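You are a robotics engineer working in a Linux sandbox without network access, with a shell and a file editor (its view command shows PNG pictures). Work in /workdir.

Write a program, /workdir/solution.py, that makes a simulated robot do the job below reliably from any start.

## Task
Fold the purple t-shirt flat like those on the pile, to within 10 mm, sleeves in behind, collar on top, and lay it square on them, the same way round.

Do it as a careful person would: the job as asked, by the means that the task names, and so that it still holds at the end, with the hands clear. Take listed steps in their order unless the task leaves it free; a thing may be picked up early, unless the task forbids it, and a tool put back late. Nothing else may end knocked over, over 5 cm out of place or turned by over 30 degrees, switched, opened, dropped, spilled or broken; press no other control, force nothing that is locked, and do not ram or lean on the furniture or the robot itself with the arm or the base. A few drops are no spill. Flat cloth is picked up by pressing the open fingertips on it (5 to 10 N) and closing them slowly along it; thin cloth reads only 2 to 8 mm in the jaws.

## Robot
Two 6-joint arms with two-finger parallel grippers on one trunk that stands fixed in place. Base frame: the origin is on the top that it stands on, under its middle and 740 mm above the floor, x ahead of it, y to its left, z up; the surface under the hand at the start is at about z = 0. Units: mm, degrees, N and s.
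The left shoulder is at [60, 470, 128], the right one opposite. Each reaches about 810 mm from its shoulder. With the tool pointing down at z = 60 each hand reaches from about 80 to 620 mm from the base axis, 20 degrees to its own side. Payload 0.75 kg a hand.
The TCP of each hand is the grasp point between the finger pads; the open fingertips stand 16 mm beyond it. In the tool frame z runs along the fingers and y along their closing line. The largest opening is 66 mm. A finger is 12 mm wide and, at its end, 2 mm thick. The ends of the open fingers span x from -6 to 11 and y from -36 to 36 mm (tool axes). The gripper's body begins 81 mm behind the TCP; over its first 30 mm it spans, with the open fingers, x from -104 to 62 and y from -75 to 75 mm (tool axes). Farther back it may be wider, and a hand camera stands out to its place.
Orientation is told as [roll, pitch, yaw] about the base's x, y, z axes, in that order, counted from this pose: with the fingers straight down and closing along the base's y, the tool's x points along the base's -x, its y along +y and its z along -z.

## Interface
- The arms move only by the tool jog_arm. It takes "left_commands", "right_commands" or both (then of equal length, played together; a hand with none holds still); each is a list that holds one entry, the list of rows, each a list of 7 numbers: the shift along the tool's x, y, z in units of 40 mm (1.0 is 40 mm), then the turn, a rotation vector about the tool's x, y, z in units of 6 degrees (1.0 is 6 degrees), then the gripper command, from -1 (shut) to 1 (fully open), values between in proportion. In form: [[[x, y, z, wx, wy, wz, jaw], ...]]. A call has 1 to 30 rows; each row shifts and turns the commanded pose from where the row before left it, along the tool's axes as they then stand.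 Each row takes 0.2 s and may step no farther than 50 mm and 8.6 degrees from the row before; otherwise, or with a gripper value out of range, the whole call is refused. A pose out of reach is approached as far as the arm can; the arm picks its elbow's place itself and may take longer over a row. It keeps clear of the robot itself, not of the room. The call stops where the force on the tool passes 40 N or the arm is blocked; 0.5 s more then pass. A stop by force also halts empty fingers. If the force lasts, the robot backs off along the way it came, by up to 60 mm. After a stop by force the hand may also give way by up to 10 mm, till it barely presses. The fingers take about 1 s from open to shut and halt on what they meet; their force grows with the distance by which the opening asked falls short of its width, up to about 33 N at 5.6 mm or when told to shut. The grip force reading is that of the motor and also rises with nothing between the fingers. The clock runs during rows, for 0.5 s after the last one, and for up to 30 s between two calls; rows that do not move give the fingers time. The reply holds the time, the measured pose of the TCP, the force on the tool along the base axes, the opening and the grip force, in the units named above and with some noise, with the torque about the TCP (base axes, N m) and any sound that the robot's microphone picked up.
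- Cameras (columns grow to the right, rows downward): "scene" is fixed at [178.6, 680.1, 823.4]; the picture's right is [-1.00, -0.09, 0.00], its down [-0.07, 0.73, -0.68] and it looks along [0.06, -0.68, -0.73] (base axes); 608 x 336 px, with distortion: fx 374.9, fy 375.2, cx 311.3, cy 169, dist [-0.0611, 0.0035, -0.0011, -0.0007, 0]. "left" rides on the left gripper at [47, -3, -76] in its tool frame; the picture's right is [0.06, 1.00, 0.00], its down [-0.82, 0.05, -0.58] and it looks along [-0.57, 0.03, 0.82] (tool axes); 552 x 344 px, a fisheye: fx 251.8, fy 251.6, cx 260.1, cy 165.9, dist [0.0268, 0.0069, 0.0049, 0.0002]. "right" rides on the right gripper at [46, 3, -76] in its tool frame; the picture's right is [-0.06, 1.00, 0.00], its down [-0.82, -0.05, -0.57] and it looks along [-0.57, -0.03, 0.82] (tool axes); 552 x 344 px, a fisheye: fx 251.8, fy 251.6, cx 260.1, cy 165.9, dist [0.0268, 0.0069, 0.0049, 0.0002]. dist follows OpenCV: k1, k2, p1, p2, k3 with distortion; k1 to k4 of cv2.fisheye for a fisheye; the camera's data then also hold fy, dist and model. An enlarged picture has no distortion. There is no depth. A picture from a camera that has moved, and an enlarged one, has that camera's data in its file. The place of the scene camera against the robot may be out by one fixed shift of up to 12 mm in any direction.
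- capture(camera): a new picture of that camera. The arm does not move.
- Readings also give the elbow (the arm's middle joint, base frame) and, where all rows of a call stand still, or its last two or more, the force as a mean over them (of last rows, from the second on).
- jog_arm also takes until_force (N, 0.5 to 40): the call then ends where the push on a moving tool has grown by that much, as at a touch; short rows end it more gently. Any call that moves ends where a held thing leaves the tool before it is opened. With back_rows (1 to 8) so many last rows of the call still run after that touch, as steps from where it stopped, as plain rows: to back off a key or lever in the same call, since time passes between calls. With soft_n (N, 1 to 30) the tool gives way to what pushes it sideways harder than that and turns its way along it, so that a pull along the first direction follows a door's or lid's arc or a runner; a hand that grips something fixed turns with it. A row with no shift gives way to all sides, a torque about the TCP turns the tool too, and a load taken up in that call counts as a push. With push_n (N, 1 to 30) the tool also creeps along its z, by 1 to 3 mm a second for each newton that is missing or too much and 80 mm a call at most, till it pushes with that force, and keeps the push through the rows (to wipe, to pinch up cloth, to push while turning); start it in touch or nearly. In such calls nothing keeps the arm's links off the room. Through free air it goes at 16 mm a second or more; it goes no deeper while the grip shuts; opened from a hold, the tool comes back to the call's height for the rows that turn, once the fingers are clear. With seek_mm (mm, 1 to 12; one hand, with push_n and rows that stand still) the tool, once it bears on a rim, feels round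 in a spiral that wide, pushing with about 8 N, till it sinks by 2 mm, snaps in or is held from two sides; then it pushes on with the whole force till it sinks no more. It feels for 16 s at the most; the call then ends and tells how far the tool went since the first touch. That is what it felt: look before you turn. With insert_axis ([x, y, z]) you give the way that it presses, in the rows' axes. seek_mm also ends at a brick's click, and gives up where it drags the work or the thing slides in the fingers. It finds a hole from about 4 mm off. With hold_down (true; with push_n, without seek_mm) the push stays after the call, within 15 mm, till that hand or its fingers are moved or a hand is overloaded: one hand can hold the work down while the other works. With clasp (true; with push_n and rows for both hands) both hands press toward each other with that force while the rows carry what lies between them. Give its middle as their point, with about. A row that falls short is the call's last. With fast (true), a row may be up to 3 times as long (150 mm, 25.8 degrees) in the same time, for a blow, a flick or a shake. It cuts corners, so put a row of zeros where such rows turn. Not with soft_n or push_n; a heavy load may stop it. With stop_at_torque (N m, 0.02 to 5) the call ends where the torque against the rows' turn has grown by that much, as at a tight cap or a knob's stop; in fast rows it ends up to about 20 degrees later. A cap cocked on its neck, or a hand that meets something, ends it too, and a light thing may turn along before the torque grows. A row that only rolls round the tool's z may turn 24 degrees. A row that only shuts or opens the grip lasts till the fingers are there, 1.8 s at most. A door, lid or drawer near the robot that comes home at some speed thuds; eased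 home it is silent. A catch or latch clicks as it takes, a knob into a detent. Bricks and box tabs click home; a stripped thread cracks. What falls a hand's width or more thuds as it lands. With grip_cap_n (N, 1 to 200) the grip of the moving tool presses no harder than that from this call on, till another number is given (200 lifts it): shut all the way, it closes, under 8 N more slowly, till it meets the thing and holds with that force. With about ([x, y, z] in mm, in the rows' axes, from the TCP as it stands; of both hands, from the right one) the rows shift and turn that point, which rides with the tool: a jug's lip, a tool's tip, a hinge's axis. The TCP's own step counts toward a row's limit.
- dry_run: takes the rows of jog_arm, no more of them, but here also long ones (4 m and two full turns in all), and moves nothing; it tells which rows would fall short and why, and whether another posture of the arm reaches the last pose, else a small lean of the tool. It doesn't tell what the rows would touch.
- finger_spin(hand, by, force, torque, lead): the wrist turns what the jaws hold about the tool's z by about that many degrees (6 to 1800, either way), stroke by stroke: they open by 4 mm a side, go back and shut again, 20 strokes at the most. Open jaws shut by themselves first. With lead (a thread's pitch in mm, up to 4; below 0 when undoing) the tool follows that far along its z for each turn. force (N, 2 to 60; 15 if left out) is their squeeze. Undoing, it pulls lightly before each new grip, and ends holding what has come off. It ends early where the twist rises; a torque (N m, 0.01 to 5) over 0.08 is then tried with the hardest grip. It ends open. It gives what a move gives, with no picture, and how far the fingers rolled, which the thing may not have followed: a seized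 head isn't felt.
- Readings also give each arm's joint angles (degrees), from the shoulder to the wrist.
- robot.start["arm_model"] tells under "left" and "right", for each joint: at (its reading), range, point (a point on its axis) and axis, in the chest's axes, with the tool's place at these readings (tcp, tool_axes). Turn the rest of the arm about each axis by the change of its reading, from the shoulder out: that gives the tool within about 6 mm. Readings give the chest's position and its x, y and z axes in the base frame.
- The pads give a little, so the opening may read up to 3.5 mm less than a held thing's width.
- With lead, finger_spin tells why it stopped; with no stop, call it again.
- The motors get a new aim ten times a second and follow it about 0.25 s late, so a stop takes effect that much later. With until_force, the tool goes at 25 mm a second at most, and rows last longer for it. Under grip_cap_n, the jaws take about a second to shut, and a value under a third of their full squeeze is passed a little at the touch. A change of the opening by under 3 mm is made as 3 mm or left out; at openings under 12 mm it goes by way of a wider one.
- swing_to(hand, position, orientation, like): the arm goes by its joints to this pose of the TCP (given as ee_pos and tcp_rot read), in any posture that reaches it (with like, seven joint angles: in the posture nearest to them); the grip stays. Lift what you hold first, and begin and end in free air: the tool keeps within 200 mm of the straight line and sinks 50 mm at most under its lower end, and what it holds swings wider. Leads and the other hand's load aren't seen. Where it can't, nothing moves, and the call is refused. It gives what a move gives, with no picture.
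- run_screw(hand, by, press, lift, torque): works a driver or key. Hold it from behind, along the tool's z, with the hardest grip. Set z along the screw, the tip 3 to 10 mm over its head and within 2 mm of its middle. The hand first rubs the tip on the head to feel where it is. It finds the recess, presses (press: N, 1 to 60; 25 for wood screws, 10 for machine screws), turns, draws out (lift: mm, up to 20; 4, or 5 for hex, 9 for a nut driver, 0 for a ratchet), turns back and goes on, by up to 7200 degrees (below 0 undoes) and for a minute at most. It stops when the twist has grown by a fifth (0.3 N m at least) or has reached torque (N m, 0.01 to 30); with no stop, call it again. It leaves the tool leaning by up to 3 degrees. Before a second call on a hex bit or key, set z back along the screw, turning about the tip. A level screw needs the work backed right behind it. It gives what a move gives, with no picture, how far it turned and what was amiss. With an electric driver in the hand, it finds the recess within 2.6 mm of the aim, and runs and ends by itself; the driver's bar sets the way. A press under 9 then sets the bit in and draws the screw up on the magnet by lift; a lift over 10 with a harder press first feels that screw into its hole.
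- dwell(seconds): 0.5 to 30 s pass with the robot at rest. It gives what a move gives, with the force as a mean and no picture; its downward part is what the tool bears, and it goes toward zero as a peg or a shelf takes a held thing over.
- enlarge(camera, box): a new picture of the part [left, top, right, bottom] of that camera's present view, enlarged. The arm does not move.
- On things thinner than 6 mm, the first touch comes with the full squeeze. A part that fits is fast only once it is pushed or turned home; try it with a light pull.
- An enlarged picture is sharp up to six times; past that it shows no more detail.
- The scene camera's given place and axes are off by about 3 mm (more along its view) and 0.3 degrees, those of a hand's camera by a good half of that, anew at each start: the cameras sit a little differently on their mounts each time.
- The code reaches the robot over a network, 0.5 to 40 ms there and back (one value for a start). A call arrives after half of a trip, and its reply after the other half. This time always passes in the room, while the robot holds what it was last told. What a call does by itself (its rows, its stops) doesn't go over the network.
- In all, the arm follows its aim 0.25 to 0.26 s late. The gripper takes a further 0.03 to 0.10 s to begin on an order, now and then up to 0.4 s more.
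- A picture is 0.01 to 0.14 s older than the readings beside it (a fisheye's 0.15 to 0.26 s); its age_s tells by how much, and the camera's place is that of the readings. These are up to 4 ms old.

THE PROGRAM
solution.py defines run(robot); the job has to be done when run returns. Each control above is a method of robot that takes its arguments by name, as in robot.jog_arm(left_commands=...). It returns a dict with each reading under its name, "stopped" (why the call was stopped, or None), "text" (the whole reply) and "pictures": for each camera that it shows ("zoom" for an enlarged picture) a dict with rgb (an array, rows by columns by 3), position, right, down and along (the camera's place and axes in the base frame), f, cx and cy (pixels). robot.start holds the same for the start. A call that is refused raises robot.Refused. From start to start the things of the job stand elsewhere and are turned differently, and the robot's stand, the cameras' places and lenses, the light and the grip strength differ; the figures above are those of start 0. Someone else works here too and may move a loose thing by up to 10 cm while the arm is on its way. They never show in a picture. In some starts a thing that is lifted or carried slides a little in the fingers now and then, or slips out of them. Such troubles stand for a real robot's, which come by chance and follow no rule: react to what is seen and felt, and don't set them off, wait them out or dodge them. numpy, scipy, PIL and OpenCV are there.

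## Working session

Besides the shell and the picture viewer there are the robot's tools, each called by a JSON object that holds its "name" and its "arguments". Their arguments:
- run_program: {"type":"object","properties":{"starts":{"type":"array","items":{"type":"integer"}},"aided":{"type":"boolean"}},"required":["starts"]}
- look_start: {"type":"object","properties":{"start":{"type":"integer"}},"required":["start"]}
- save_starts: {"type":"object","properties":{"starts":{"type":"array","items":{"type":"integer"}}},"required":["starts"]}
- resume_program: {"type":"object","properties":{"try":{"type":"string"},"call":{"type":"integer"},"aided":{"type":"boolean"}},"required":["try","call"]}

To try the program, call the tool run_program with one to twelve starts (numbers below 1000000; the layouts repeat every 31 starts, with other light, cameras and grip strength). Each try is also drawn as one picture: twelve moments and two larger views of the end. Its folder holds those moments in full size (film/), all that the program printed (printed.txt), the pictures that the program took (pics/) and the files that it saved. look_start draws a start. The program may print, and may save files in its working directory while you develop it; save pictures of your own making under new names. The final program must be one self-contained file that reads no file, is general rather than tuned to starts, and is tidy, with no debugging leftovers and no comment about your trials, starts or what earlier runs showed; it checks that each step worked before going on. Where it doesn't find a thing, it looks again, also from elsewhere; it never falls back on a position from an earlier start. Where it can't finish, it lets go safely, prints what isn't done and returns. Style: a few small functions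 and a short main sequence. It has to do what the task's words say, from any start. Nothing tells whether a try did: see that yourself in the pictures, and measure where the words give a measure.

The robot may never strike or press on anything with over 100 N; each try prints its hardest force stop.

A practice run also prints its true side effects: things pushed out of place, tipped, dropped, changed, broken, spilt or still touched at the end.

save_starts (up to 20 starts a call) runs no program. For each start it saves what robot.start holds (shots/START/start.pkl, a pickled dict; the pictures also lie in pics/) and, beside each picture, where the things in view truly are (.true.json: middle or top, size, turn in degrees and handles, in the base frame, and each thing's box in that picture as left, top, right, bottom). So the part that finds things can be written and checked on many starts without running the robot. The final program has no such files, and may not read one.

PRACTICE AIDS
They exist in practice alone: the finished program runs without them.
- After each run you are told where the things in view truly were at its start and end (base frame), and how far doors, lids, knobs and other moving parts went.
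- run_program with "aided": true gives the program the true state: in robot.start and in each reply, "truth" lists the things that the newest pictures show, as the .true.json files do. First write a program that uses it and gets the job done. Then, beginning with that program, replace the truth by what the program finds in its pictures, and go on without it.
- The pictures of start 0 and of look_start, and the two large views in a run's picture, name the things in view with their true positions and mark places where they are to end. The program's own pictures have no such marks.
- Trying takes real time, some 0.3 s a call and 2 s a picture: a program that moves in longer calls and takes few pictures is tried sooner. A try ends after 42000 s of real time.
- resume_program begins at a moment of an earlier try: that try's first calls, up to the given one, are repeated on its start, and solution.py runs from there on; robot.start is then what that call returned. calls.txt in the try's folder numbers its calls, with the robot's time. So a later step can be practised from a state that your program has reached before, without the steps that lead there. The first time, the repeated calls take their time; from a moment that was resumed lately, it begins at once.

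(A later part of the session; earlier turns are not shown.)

View /tmp/a.png

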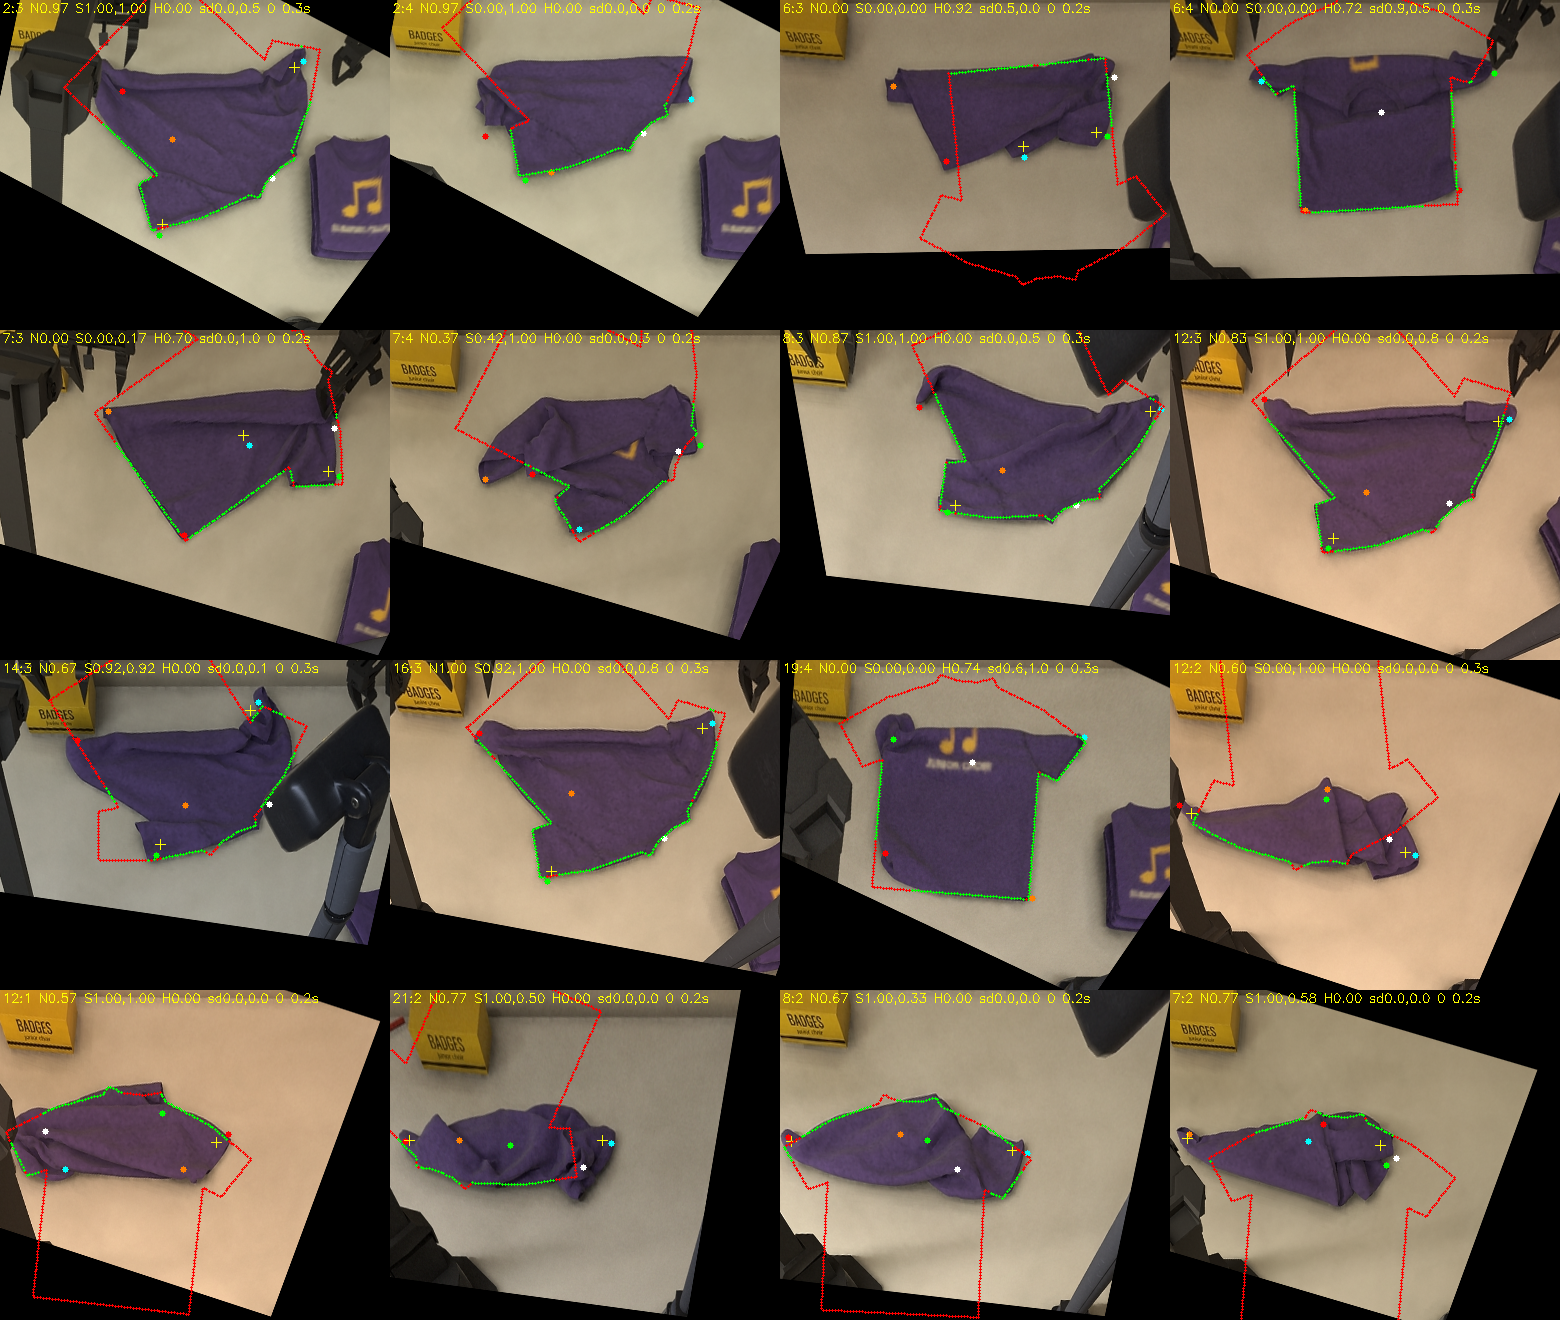

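```bash
cd /workdir && ls src dev runs && cat src/build.sh && cat src/core.py
```

```text
dev:
__pycache__
cal2.py
cal3.py
calib0.py
calib1.py
charts.py
e1.py
e2.py
lib.py
m1.py
maps.py
mock.py
sheet.py
sim.py

runs:
002_start1
004_start2
005_start10
005_start14
005_start2
005_start4
006_start12
006_start14
006_start16
006_start18
006_start19
006_start2
006_start21
006_start25
006_start4
006_start6
006_start7
006_start8
007_start11
007_start17
007_start2
007_start22
007_start29
007_start5

src:
build.sh
core.py
dbg.py
x1.py
#!/bin/bash
cd /workdir/src; cat core.py "$@" dbg.py > /workdir/solution.py
"""Unfolds a crumpled t-shirt, folds it like those on the pile and lays it on them."""
from dataclasses import dataclass

import cv2
import numpy as np
from scipy import ndimage
from scipy.optimize import least_squares
from scipy.spatial import cKDTree
from scipy.spatial.transform import Rotation

HANDS = ("left", "right")
SHOULDER = {"left": np.array([60.0, 470, 128]), "right": np.array([60.0, -470, 128])}
JOINT_LOW = np.array([-165, -98, 30, -100, 14, -165])
JOINT_HIGH = np.array([165, 65, 170, 100, 120, 165])
HAND_RIM = np.array([[x, s * y, -97] for x, y in ((-104, 0), (-104, 45), (0, 75), (62, 45), (62, 0))
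                     for s in (-1, 1)], float)
FAR_LIMIT = 590
OPEN = 66
CELL = 2.0


class Trouble(Exception):
    """A step did not work."""


# ---------------------------------------------------------------- geometry

def rot(axes, *angles):
    """Turns about moving axes in degrees, as matrices; the angles may be arrays."""
    result = np.eye(3)
    for axis, angle in zip(axes, angles):
        cross = np.cross(np.eye(3), np.eye(3)["XYZ".index(axis)])
        angle = np.radians(angle)[..., None, None]
        result = result @ (np.eye(3) + np.sin(angle) * cross + (1 - np.cos(angle)) * (cross @ cross))
    return result


def norm(v):
    return np.linalg.norm(v, axis=-1)


def bearing(v):
    return np.degrees(np.arctan2(v[..., 1], v[..., 0]))


def toward(angle):
    return np.stack([np.cos(np.radians(angle)), np.sin(np.radians(angle))], -1)


def wrap(angle, period=360):
    return (angle + period / 2) % period - period / 2


def at_height(xy, z):
    return np.concatenate([xy, np.broadcast_to(z, np.shape(xy)[:-1])[..., None]], -1)


def grid(*axes):
    return np.stack(np.meshgrid(*axes, indexing="ij"), -1).reshape(-1, len(axes)).astype(float)


@dataclass
class Frame:
    """A garment's place on the table: u runs across it to the right, v along it toward the collar."""
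    origin: np.ndarray
    angle: float

    def world(self, uv):
        return self.origin + np.asarray(uv) @ toward(np.array([self.angle - 90, self.angle]))

    def local(self, xy):
        return (xy - self.origin) @ toward(np.array([self.angle - 90, self.angle])).T


def forward(hand, joints):
    """Fingertip position and tool axes at these joint angles."""
    q = np.moveaxis(joints, -1, 0)
    upper, fore = rot("ZY", q[0], q[1]), rot("ZY", q[0], q[1] + q[2] - 90)
    axes = fore @ rot("XYX", *q[3:]) @ rot("Y", 90)
    return SHOULDER[hand] + upper @ [60, 0, 300] + 300 * fore[..., 0] + 216 * axes[..., 2], axes


def inverse(hand, tip, axes):
    """Joint angles for a fingertip pose; a stretched arm where it is out of reach."""
    wrist = tip - 216 * axes[..., 2] - SHOULDER[hand]
    span = norm(wrist)
    rise = np.degrees(np.arcsin(wrist[..., 2] / span))
    upper, fore = (np.degrees(np.arccos(np.clip((a * a + span ** 2 - b * b) / (2 * a * span), -1, 1)))
                   for a, b in ((305.94, 300), (300, 305.94)))
    rest = np.swapaxes(rot("ZY", bearing(wrist), fore - rise), -1, -2) @ axes @ rot("Y", -90)
    arm = np.stack([bearing(wrist), 78.69 - rise - upper, 11.31 + upper + fore], -1)
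    return np.concatenate([arm, Rotation.from_matrix(rest).as_euler("XYX", degrees=True)], -1)


def hand_axes(heading, tilt):
    """Tool axes with the jaws closing across `heading`, the fingers tilted along the vectors `tilt`."""
    swing = Rotation.from_rotvec(at_height(tilt[..., ::-1] * [1, -1], 0), degrees=True).as_matrix()
    return swing @ rot("Z", heading) @ np.diag([-1.0, 1, -1])


# ---------------------------------------------------------------- arms

class Arms:
    """Moves both arms along joint paths, allowing for the offsets of their joint readings."""

    def __init__(self, robot):
        self.robot, self.reply = robot, robot.start
        self.offset = {hand: np.zeros(6) for hand in HANDS}
        self.command = {hand: self.read(hand) for hand in HANDS}
        self.opening = {hand: OPEN for hand in HANDS}
        self.queue = []
        self.pile, self.pile_size, self.pile_top = None, None, 0.0

    def read(self, hand):
        axes = rot("ZYX", *self.reply[hand + "_tcp_rot"][::-1]) @ np.diag([-1.0, 1, -1])
        return inverse(hand, self.reply[hand + "_ee_pos"] + 16 * axes[:, 2], axes)

    def tip(self, hand):
        return forward(hand, self.read(hand) + self.offset[hand])[0]

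    def aim(self, hand):
        """Joint angles at the end of all that is planned."""
        return (self.queue[-1][0] if self.queue else self.command)[hand] + self.offset[hand]

    def holds(self, hand):
        return self.reply[hand + "_finger_gap"] > 0.8

    def over_pile(self, points, margin):
        return (abs(self.pile.local(points[..., :2])) < self.pile_size / 2 + margin).all(-1)

    def strain(self, hand, tip, axes, partner=None, room=0):
        """Joint angles for candidate poses, and how far each breaks a joint limit or a clearance."""
        joints = inverse(hand, tip, axes)
        wrist = tip - 216 * axes[:, :, 2]
        cost = abs(joints - np.clip(joints, JOINT_LOW, JOINT_HIGH)).sum(1)
        cost += np.maximum(0, norm(wrist - SHOULDER[hand]) - 598)
        rim = np.asarray(tip)[..., None, :] + HAND_RIM @ np.swapaxes(axes, 1, 2)
        floor = 15 + (self.pile_top * self.over_pile(rim, 15) if self.pile else 0)
        gaps = [rim[..., 2] - floor, FAR_LIMIT - rim[..., 0]]
        for part, size in ((rim, 55), (wrist[:, None], 100)):
            gaps.append(np.hypot(part[..., 0] + 0.31 * np.maximum(0, part[..., 2] - 100), part[..., 1]) - size - room)
            if partner is not None:
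                gaps.append((part - (tip + partner) / 2) @ (tip - partner) / norm(tip - partner) - size + 35)
        return joints, cost + sum(np.maximum(0, -gap.min(1)) for gap in gaps)

    def plan(self, paths=None, opening=None, step=48.0, rows=1):
        """Queues rows along joint paths {hand: [joints, ...]}, while the jaws go evenly to `opening`."""
        joints, jaws = self.queue[-1] if self.queue else (self.command, self.opening)
        count = max(map(len, paths.values())) if paths else 1
        fine, cost = {}, np.full(count * 12, 1e-6)
        for hand in HANDS:
            path = [np.clip(q, JOINT_LOW, JOINT_HIGH) - self.offset[hand] for q in (paths or {}).get(hand, [])]
            path = np.array([joints[hand], *path])
            fine[hand] = ndimage.map_coordinates(
                path, grid(np.linspace(0, len(path) - 1, len(cost) + 1), range(6)).T, order=1,
                mode="nearest").reshape(-1, 6)
            tips, axes = forward(hand, fine[hand])
            turns = Rotation.from_matrix(np.swapaxes(axes[:-1], 1, 2) @ axes[1:]).magnitude()
            cost = np.max([cost, norm(np.diff(tips - 16 * axes[..., 2], axis=0)) / step, np.degrees(turns) / 8.2], 0)
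        total = np.concatenate([[0], np.cumsum(cost)])
        rows = max(rows, int(np.ceil(total[-1])))
        for part in np.arange(1, rows + 1) / rows:
            self.queue.append((
                {h: np.array([np.interp(part * total[-1], total, q) for q in fine[h].T]) for h in HANDS},
                {h: jaws[h] + part * ((opening or {}).get(h, jaws[h]) - jaws[h]) for h in HANDS}))

    def rows(self, hand, states):
        tips, axes = forward(hand, np.array([self.command[hand]] + [joints[hand] for joints, _ in states]))
        shift = np.einsum("nij,ni->nj", axes[:-1], np.diff(tips - 16 * axes[..., 2], axis=0))
        turn = Rotation.from_matrix(np.swapaxes(axes[:-1], 1, 2) @ axes[1:]).as_rotvec(degrees=True)
        jaws = np.clip([2 * opening[hand] / OPEN - 1 for _, opening in states], -1, 1)
        return np.column_stack([shift / 40, turn / 6, jaws]).tolist()

    def play(self):
        """Runs the queued rows; raises Trouble where the robot ends them early."""
        queue, self.queue = self.queue, []
        for first in range(0, len(queue), 30):
            states = queue[first:first + 30]
            moving = [h for h in HANDS if any(norm(q[h] - self.command[h]) > 1e-6 or jaws[h] != self.opening[h]
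                                              for q, jaws in states)] or HANDS
            self.reply = self.robot.jog_arm(**{hand + "_commands": [self.rows(hand, states)] for hand in moving})
            self.command, self.opening = states[-1]
            if self.reply["stopped"] or "out of reach" in self.reply["text"]:
                self.command = {h: self.read(h) if h in moving else self.command[h] for h in HANDS}
                raise Trouble(self.reply["stopped"] or "a pose was out of reach")

    def resting(self, hand):
        side = np.sign(SHOULDER[hand][1])
        return np.array([10 * side, -25, 100, 0, 100, 0])


# ---------------------------------------------------------------- cameras

@dataclass
class Picture:
    hand: str
    joints: np.ndarray
    rgb: np.ndarray


class Eyes:
    """The two hand cameras: choosing views, calibrating the joint offsets, mapping the table."""

    def __init__(self, arms):
        self.arms, self.lens, self.mount = arms, {}, {}
        self.random = np.random.default_rng(0)
        for hand in HANDS:
            self.lens[hand] = lens = arms.robot.start["pictures"][hand]
            tip, axes = forward(hand, arms.read(hand))
            self.mount[hand] = (axes.T @ (lens["position"] - tip),
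                                axes.T @ np.column_stack([lens["right"], lens["down"], lens["along"]]))

    def camera(self, hand, joints):
        tip, axes = forward(hand, joints)
        return tip + axes @ self.mount[hand][0], axes @ self.mount[hand][1]

    def project(self, hand, joints, points, margin=0):
        """Pixels of points, and how well each is seen from above (0 where the fingers hide it)."""
        lens, (place, axes) = self.lens[hand], self.camera(hand, joints)
        sight = points - place[..., None, :]
        local = sight @ axes
        off_axis = norm(local[..., :2]) + 1e-9
        angle = np.arctan2(off_axis, local[..., 2])
        radius = angle * np.polyval([*lens["dist"][::-1], 1], angle ** 2)
        shift = local[..., :2] * (radius / off_axis)[..., None] * [lens["f"], lens["fy"]]
        pixels = shift + [lens["cx"], lens["cy"]]
        across, down = abs(shift[..., 0]), shift[..., 1]
        clear = ((down < 0.28 * np.clip(across - 90, 0, 130) - 66 - margin)
                 | (across < 0.24 * np.maximum(0, down + 35) + 68 - margin))
        clear &= (norm(shift) < 255 - margin) & (abs(pixels[..., 1] - 171.5) < 169 - margin)
        return pixels, clear * (-sight[..., 2] / norm(sight)).clip(0) ** 2 / norm(sight)

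    def views(self, hand, target, heights, count=3000):
        """Random safe joint angles at which the hand's camera looks toward `target`."""
        draw = lambda low, high: self.random.uniform(low, high, count)
        place, turn = self.mount[hand]
        spread = 0.45 * heights[1] + max(0, norm(target[:2] - SHOULDER[hand][:2]) - 500)
        camera = target + at_height(toward(draw(0, 360)) * draw(0, spread)[:, None], draw(*heights))
        sight = target - camera
        axes = rot("ZYZ", bearing(sight), np.degrees(np.arccos(sight[:, 2] / norm(sight))), draw(-180, 180))
        axes = axes @ rot("XY", draw(-32, 30), draw(-25, 25)) @ turn.T
        tips = camera - axes @ place
        joints, cost = self.arms.strain(hand, tips, axes, room=55)
        return joints[(cost == 0) & (tips[:, 2] > self.arms.pile_top + 110) & (joints[:, 2] > 38) & (joints[:, 2] < 135)]

    def take(self, hand, views):
        """Pictures from these views, with the other arm out of the way."""
        pictures = []
        for joints in sorted(views, key=lambda q: q[5] * np.sign(views[0][5] - self.arms.aim(hand)[5])):
            self.arms.plan({h: [joints if h == hand else self.arms.resting(h)] for h in HANDS}, {hand: OPEN})
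            self.arms.plan(rows=2)
            self.arms.play()
            rgb = self.arms.robot.capture(camera=hand)["pictures"][hand]["rgb"]
            pictures.append(Picture(hand, self.arms.read(hand), rgb))
        return pictures

    def cover(self, hand, points, heights, most=4):
        """Pictures that together show `points` from as nearly above as the arm allows."""
        views = self.views(hand, points.mean(0), heights)
        quality = self.project(hand, views, points, margin=6)[1]
        quality = np.sqrt(quality / quality.max())
        quality[quality < 0.5 * quality.max(0)] = 0
        chosen, have = [], np.zeros(len(points))
        while len(chosen) < most and (not chosen or (have[quality.max(0) > 0] == 0).any()):
            travel = abs(views - (chosen[-1] if chosen else self.arms.aim(hand))).max(1)
            best = np.argmax(np.maximum(quality - have, 0).sum(1) * (1 - travel / 1500))
            chosen.append(views[best])
            have = np.maximum(have, quality[best])
        return self.take(hand, chosen)

    def chart(self, pictures, low, high, height):
        """The pictures laid on the level plane at `height`, without what the pile hides there."""
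        shape = ((np.asarray(high) - low) / CELL).astype(int)
        points = at_height(low + CELL * grid(range(shape[0]), range(shape[1])), height)
        rgb, best = np.zeros((*shape, 3), np.uint8), np.zeros(shape)
        for picture in pictures:
            joints = picture.joints + self.arms.offset[picture.hand]
            pixels, quality = self.project(picture.hand, joints, points)
            if self.arms.pile and height < self.arms.pile_top / 2:
                camera = self.camera(picture.hand, joints)[0]
                for part in np.linspace(0, self.arms.pile_top / camera[2], 4):
                    quality[self.arms.over_pile(points + part * (camera - points), 9)] = 0
            better = quality.reshape(shape) > best
            laid = cv2.remap(picture.rgb, pixels.reshape(*shape, 2).astype(np.float32), None, cv2.INTER_LINEAR)
            rgb[better], best[better] = laid[better], quality.reshape(shape)[better]
        return Chart(np.asarray(low), rgb, best > 0)

    def sight_print(self, hand, mark):
        """Joint angles and pixels of the print's marks, from a variety of wrist postures."""
        views = self.views(hand, mark, (260, 540), 12000)
        ring = mark + at_height(85 * toward(np.arange(0, 360, 45)), 0)
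        pixels, quality = self.project(hand, views, ring, margin=12)
        good = quality.min(1) > 0.45 * quality.min(1).max()
        views, traits = views[good], np.column_stack([views[good], pixels[good].mean(1) / 3])
        chosen = [0]
        while len(chosen) < 10:
            chosen.append(np.argmax(cKDTree(traits[chosen]).query(traits)[0]))
        found = [(picture.joints, self.chart([picture], mark[:2] - 200, mark[:2] + 200, mark[2]).marks())
                 for picture in self.take(hand, views[chosen])]
        return [(joints, self.project(hand, joints + self.arms.offset[hand], at_height(marks, mark[2]))[0])
                for joints, marks in found if marks is not None]

    def calibrate(self, mark):
        """Fits joint offsets and camera mounts to views of the print near `mark`; gives its height."""
        sightings = {hand: self.sight_print(hand, mark) for hand in HANDS}
        if min(map(len, sightings.values())) < 5:
            raise Trouble("the print on the pile was not seen often enough")
        spread = np.tile([1.2, 0.5, 0.5, 4, 4, 4, 0.2, 0.2, 0.2, 1, 1, 1], 2)
        mounts = dict(self.mount)

        def misfit(x):
            errors = []
            for hand, values in zip(HANDS, (x[9:] * spread).reshape(2, 12)):
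                self.arms.offset[hand] = values[:6]
                self.mount[hand] = mounts[hand][0] + values[9:], mounts[hand][1] @ rot("XYZ", *values[6:9])
                joints, pixels = map(np.array, zip(*sightings[hand]))
                errors += [self.project(hand, joints + values[:6], x[:9].reshape(3, 3))[0] - pixels]
            return np.append(np.concatenate(errors) / 0.6, x[9:])

        rough = least_squares(misfit, np.append(np.tile(mark, 3), np.zeros(24)))
        fit = least_squares(misfit, rough.x, loss="soft_l1")
        if np.percentile(abs(misfit(fit.x)[:-24]), 85) > 3.5:
            self.arms.offset, self.mount = {hand: np.zeros(6) for hand in HANDS}, mounts
            raise Trouble("the views of the pile do not agree")
        print("CAL", list(map(len, sightings.values())), np.percentile(abs(fit.fun[:-24]), 85).round(2), fit.x[:9], self.arms.offset)  # DBG
        return fit.x[:9].reshape(3, 3).mean(0)


@dataclass
class Chart:
    """A top view of the table; rows run along x, columns along y."""
    corner: np.ndarray
    rgb: np.ndarray
    seen: np.ndarray

    def __post_init__(self):
        red, green, blue = np.moveaxis(cv2.GaussianBlur(self.rgb.astype(np.float32), (0, 0), 0.7), -1, 0)
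        total = red + green + blue + 20
        self.green = green
        self.purple = self.seen & (blue - green > 0.04 * total) & (red - green > 0.02 * total)
        self.cloth = ndimage.binary_fill_holes(self.purple)
        self.yellow = self.seen & self.cloth & (green - blue > 0.07 * total)
        self.xy = self.corner + CELL * np.stack(np.indices(self.seen.shape), -1)

    def at(self, layer, points):
        cells = np.moveaxis(points - self.corner, -1, 0) / CELL
        return ndimage.map_coordinates(layer.astype(np.float32), cells, order=0)

    def note(self):
        """Middle of the largest yellow print on purple cloth, or None."""
        spot = self.yellow & largest(ndimage.binary_dilation(self.yellow, iterations=4))
        return self.xy[spot].mean(0) if spot.sum() > 80 else None

    def marks(self):
        """The note's middle and a point in the left and the right half of the lettering, or None."""
        note = self.note()
        if note is None:
            return None
        inner = ndimage.binary_erosion(self.cloth, iterations=3) & (norm(self.xy - note) < 105)
        ink = inner * np.maximum(0, self.green / np.median(self.green[inner & self.purple]) - 1.25)
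        letters = ink * (ndimage.distance_transform_edt(~self.yellow) > 4.5)
        if letters.sum() < 20:
            return None
        note, middle = (np.tensordot(part, self.xy, 2) / part.sum() for part in (ink - letters, letters))
        variance, axes = np.linalg.eigh(np.cov(self.xy[inner].T, aweights=letters[inner]))
        half = axes[:, 1] * np.sqrt(variance[1]) * np.sign(np.linalg.det([axes[:, 1], note - middle]))
        marks = np.array([note, middle - half, middle + half])
        whole = self.seen[(norm(self.xy[:, :, None] - marks) < [52, 42, 42]).any(-1)].all()
        return marks if whole and variance[0] < 64 and 33 < norm(half) < 46 else None


def largest(mask):
    labels, _ = ndimage.label(mask)
    return labels == 1 + np.argmax(np.bincount(labels.ravel(), minlength=2)[1:])


# ---------------------------------------------------------------- the shirt

HALF_PATTERN = np.array([[157, 0], [157, 255], [195, 240], [247, 322], [157, 380], [62, 418], [53, 435], [22, 425]], float)
PATTERN = np.concatenate([HALF_PATTERN, HALF_PATTERN[::-1] * [-1, 1]])


def trace(polygon, spacing):
    """Evenly spaced points round a counter-clockwise polygon, and the bearings of its outward normals."""
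    closed = np.vstack([polygon, polygon[:1]])
    along = np.concatenate([[0], np.cumsum(norm(np.diff(closed, axis=0)))])
    points = np.column_stack([np.interp(np.arange(0, along[-1], spacing), along, c) for c in closed.T])
    return points, bearing(np.roll(points, -1, 0) - np.roll(points, 1, 0)) - 90


OUTLINE, OUTLINE_NORMALS = trace(PATTERN, 6)
NECK = OUTLINE[:, 1] > 412
SHOULDERS = (OUTLINE[:, 1] > 385) & ~NECK
HEM = OUTLINE[:, 1] < 1
SIDES = (OUTLINE[:, 1] < 220) & ~HEM


class Shirt:
    """The shirt as one chart shows it: its edge, and the place where its pattern fits that best."""

    def __init__(self, chart):
        self.chart, self.mask = chart, largest(ndimage.binary_opening(chart.cloth))
        if self.mask.sum() * CELL ** 2 < 8000:
            raise Trouble("the shirt is not in view")
        self.points = chart.xy[self.mask]
        contour = cv2.findContours(self.mask.astype(np.uint8), cv2.RETR_EXTERNAL, cv2.CHAIN_APPROX_NONE)[0][0]
        edge = ndimage.gaussian_filter1d(chart.corner + CELL * contour[:, 0, ::-1], 1.2, axis=0, mode="wrap")
        self.edge, self.normals = trace(edge, 4)
        self.tree = cKDTree(self.edge)
        self.frame, self.fits = max((self.refine(frame) for frame in self.guesses()),
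                                    key=lambda found: (found[1] * (1 + NECK)).sum())

    def guesses(self):
        peaks = []
        for angle in range(0, 360, 3):
            own, seen = np.nonzero(abs(wrap(OUTLINE_NORMALS[:, None] + angle - 90 - self.normals)) < 20)
            origins = self.edge[seen] - Frame(np.zeros(2), angle).world(OUTLINE)[own]
            votes, *bins = np.histogram2d(*origins.T, [np.arange(-900, 1300, 8)] * 2, weights=1.0 + NECK[own])
            votes = cv2.GaussianBlur(votes, (3, 3), 0.8)
            cell = np.unravel_index(votes.argmax(), votes.shape)
            peaks.append((votes.max(), Frame(bins[0][list(cell)] + 4.0, angle)))
        return [frame for _, frame in sorted(peaks, key=lambda peak: -peak[0])[:12]]

    def refine(self, frame):
        for reach in (14, 12, 10, 8, 8, 8):
            points = frame.world(OUTLINE)
            distance, near = self.tree.query(points)
            fits = (distance < reach) & (abs(wrap(OUTLINE_NORMALS + frame.angle - 90 - self.normals[near])) < 40)
            normal, arm = toward(self.normals[near][fits]), (points - frame.origin)[fits] / 300
            slope = np.column_stack([normal, arm[:, 0] * normal[:, 1] - arm[:, 1] * normal[:, 0]])
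            error = ((self.edge[near] - points)[fits] * normal).sum(1)
            step = np.linalg.solve(slope.T @ slope + 0.2 * np.eye(3), slope.T @ error)
            frame = Frame(frame.origin + step[:2], frame.angle + np.degrees(step[2] / 300))
        return frame, fits

    def fit(self, part, side=0):
        """The share of that part of the pattern (on that side) which lies on the edge."""
        return self.fits[part & (OUTLINE[:, 0] * side >= 0)].mean()

    def face_up(self):
        chest = abs(self.frame.local(self.chart.xy[self.chart.yellow & self.mask]) - [0, 318]) < 45
        return chest.all(1).sum() > 100
```

```bash
cd /workdir && cat src/dbg.py && cat src/x1.py && cat dev/sim.py
```

```text
# ================================================================ development only
import sys as _sys, os as _os, time as _time, pickle as _pickle, traceback as _tb
np.set_printoptions(precision=1, suppress=True, linewidth=200)
class Spy:
    def __init__(s, robot):
        s.robot, s.start, s.Refused = robot, robot.start, robot.Refused
        s.n, s.t, s.truth, s.charts, s.arms = 0, robot.start['time'], robot.start.get('truth'), 0, None
    def thing(s, name):
        c = [t for t in s.truth or [] if name in t['name']]
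        return max(c, key=lambda t: t['centre'][2]) if c else None
    def __getattr__(s, name):
        def call(**k):
            t = _time.time(); r = getattr(s.robot, name)(**k); s.n += 1
            if r.get('truth'):
                new = {x['name'] for x in r['truth']}
                s.truth = r['truth'] + [x for x in s.truth or [] if x['name'] not in new]
            if name == 'jog_arm':
                who = '<'.join(f.name for f in _tb.extract_stack()[-3:-7:-1] if f.name not in ('run', 'job'))
                msg = f"#{s.n} {who} t={r['time']:.1f} dt={r['time']-s.t:.1f} real={_time.time()-t:.0f}"
                for h in HANDS:
                    if h + '_commands' in k:
                        msg += f" | {h[0]} p={np.round(r[h+'_ee_pos']).astype(int).tolist()} F={np.round(r[h+'_wrist_force']).astype(int).tolist()} gap={r[h+'_finger_gap']}"
                extra = [l for l in r['text'].split('\n') if not l.startswith(('left_', 'right_', 'time', 'chest', 'stops so far', 'left joints', 'right joints'))]
                print(msg, *extra, flush=True); s.t = r['time']
            return r
        return call
SPY = None
def show(chart, name, marks=(), lines=()):
    SPY.charts += 1
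    name = f'{SPY.charts:02d}_{name}'
    sh = SPY.thing('choir')
    _pickle.dump(dict(corner=chart.corner, rgb=chart.rgb, seen=chart.seen, truth=sh, pile=SPY.thing('folded'), call=SPY.n,
                      marks=[np.array(m) for m in marks], lines=[np.array(l) for l in lines]), open(f'c{name}.pkl', 'wb'))
    print(f'== chart {name} after call {SPY.n}', {k: np.round(v, 2).tolist() for k, v in (sh or {}).items() if k in ('own_corners', 'neck', 'lies_open', 'top_z')}, flush=True)
def start_no(): return int(_os.getcwd().split('start')[-1].split('_')[0])
def run(robot):
    global SPY
    out = _sys.stdout; _sys.stdout = open('log.txt', 'w', buffering=1); SPY = Spy(robot); print(_time.ctime())
    try: job(SPY)
    except Exception: _tb.print_exc(file=_sys.stdout)
    print('END', _time.ctime()); _sys.stdout = out

def job(robot):
    arms = Arms(robot); eyes = Eyes(arms)
    pics = []
    for hand in HANDS:
        side = np.sign(SHOULDER[hand][1])
        pics += eyes.cover(hand, at_height(grid(np.linspace(0, 520, 7), side * np.linspace(0, 460, 6)), 0), (450, 620))
    chart = eyes.chart(pics, (-500, -650), (1260, 1300), 50); show(chart, 'first')
    spots = chart.prints(); print('spots', spots)
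    mark = np.append(spots[0], 50)
    for i in range(2):
        mark, mis = eyes.calibrate(mark); print('CAL', mark, round(mis, 2), arms.offset, robot.thing('folded'))
    show(eyes.chart(pics, (-500, -650), (1260, 1300), 3), 'second')
    hand = 'right' if mark[1] < 0 else 'left'
    p = eyes.cover(hand, mark + at_height(grid([-130, 0, 130], [-130, 0, 130]), 0), (300, 450))
    show(eyes.chart(p, mark[:2] - 200, (400, 400), mark[2]), 'pile')
    for hand in HANDS:
        p = eyes.cover(hand, at_height(grid(np.linspace(80, 560, 7), np.linspace(-80, 440, 7)), 0), (450, 620)); print(hand, len(p), [q.joints for q in p])
        show(eyes.chart(p, (-100, -400), (860, 1050), 3), hand)
"""kinematic stand-in with a flat painted table: python sim.py START"""
import sys,os,pickle,json,importlib.util,numpy as np,cv2
sys.path.insert(0,'/workdir/dev'); import lib
from lib import A,Ro,R0,SH
class Sim:
    class Refused(Exception): pass
    def __init__(s,n,S):
        s.S=S; s.start=pickle.load(open(f'/workdir/shots/{n}/start.pkl','rb')); s.start['truth']=json.load(open(f'/workdir/shots/{n}/pics/000_scene.true.json'))['things']
        s.r=dict(s.start); s.P={h:list(lib.pose(s.r,h)) for h in SH}; s.rng=np.random.default_rng(n)
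        s.d={h:np.r_[0,0,0,s.rng.uniform(-4,4,3)] for h in SH}; s.log=[]
        s.mount={h:(s.P[h][1].T@(c['position']-s.P[h][0]),s.P[h][1].T@np.c_[c['right'],c['down'],c['along']]) for h,c in s.start['pictures'].items() if h in SH}
        t=max([t for t in s.start['truth'] if 'folded' in t['name']],key=lambda t:t['centre'][2]); s.pile=S.Frame(A(t['centre'][:2]),t['yaw']+90)
        s.shapes=[A([t for t in s.start['truth'] if 'choir' in t['name']][0]['corners'])[:,:2]]
    def jog_arm(s,**k):
        r=dict(s.r); r['text']=''; s.log.append(k)
        for h in SH:
            for row in k.get(h+'_commands',[[]])[0]:
                assert np.linalg.norm(row[:3])*40<=50 and np.linalg.norm(row[3:6])*6<=8.6 and abs(row[6])<=1,row
                p,R=s.P[h]; s.P[h]=[p+R@row[:3]*40,R@Ro.from_rotvec(A(row[3:6])*6,degrees=True).as_matrix()]
                if not lib.ok(h,*s.P[h],0): print('   sim: unreachable',h,s.P[h][0].round(),lib.ik(h,*s.P[h]))
                r[h+'_finger_gap']=max(3,33*(row[6]+1))
            r[h+'_ee_pos']=s.P[h][0].round(1).tolist(); r[h+'_tcp_rot']=Ro.from_matrix(s.P[h][1]@R0).as_euler('xyz',degrees=True).round(1).tolist()
        r['time']+=0.5+0.2*max(len(k.get(h+'_commands',[[]])[0]) for h in SH); s.r=r; return r
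    def capture(s,camera):
        h=camera; p,R=s.P[h]; t,R=s.S.forward(h,s.S.inverse(h,p+16*R[:,2],R)+s.d[h]); p=t-16*R[:,2]
        c=dict(s.start['pictures'][h]); c['position']=p+R@s.mount[h][0]; c['right'],c['down'],c['along']=(R@s.mount[h][1]).T
        im=np.full((344*2,552*2,3),(200,190,170),np.uint8)
        def poly(P,z,col):
            P=np.concatenate([np.linspace(a,b,12) for a,b in zip(P,np.roll(P,-1,0))]); u=lib.project(c,np.c_[P,np.full(len(P),z)])
            cv2.fillPoly(im,[((u*2+.5)*16).astype(np.int32)],col,cv2.LINE_AA,4)
        box=lambda a,b,v=0:s.pile.world(A([[-a,v-b],[a,v-b],[a,v+b],[-a,v+b]]))
        for P in s.shapes: poly(P,3,(90,60,130))
        poly(box(94,114),62,(90,60,130)); poly(box(20,22),62,(220,170,60)); poly(box(55,5,-55),62,(210,200,210))
        c['rgb']=cv2.resize(im,(552,344),interpolation=cv2.INTER_AREA); return {'pictures':{h:c}}
def load():
    sp=importlib.util.spec_from_file_location('sol','/workdir/solution.py'); S=importlib.util.module_from_spec(sp); sys.modules['sol']=S; sp.loader.exec_module(S); return S
if __name__=='__main__':
    n=int(sys.argv[1]); os.system(f'rm -rf /tmp/m_start{n}'); os.makedirs(f'/tmp/m_start{n}'); os.chdir(f'/tmp/m_start{n}')
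    S=load(); m=Sim(n,S); S.run(m); print(m.d)
```

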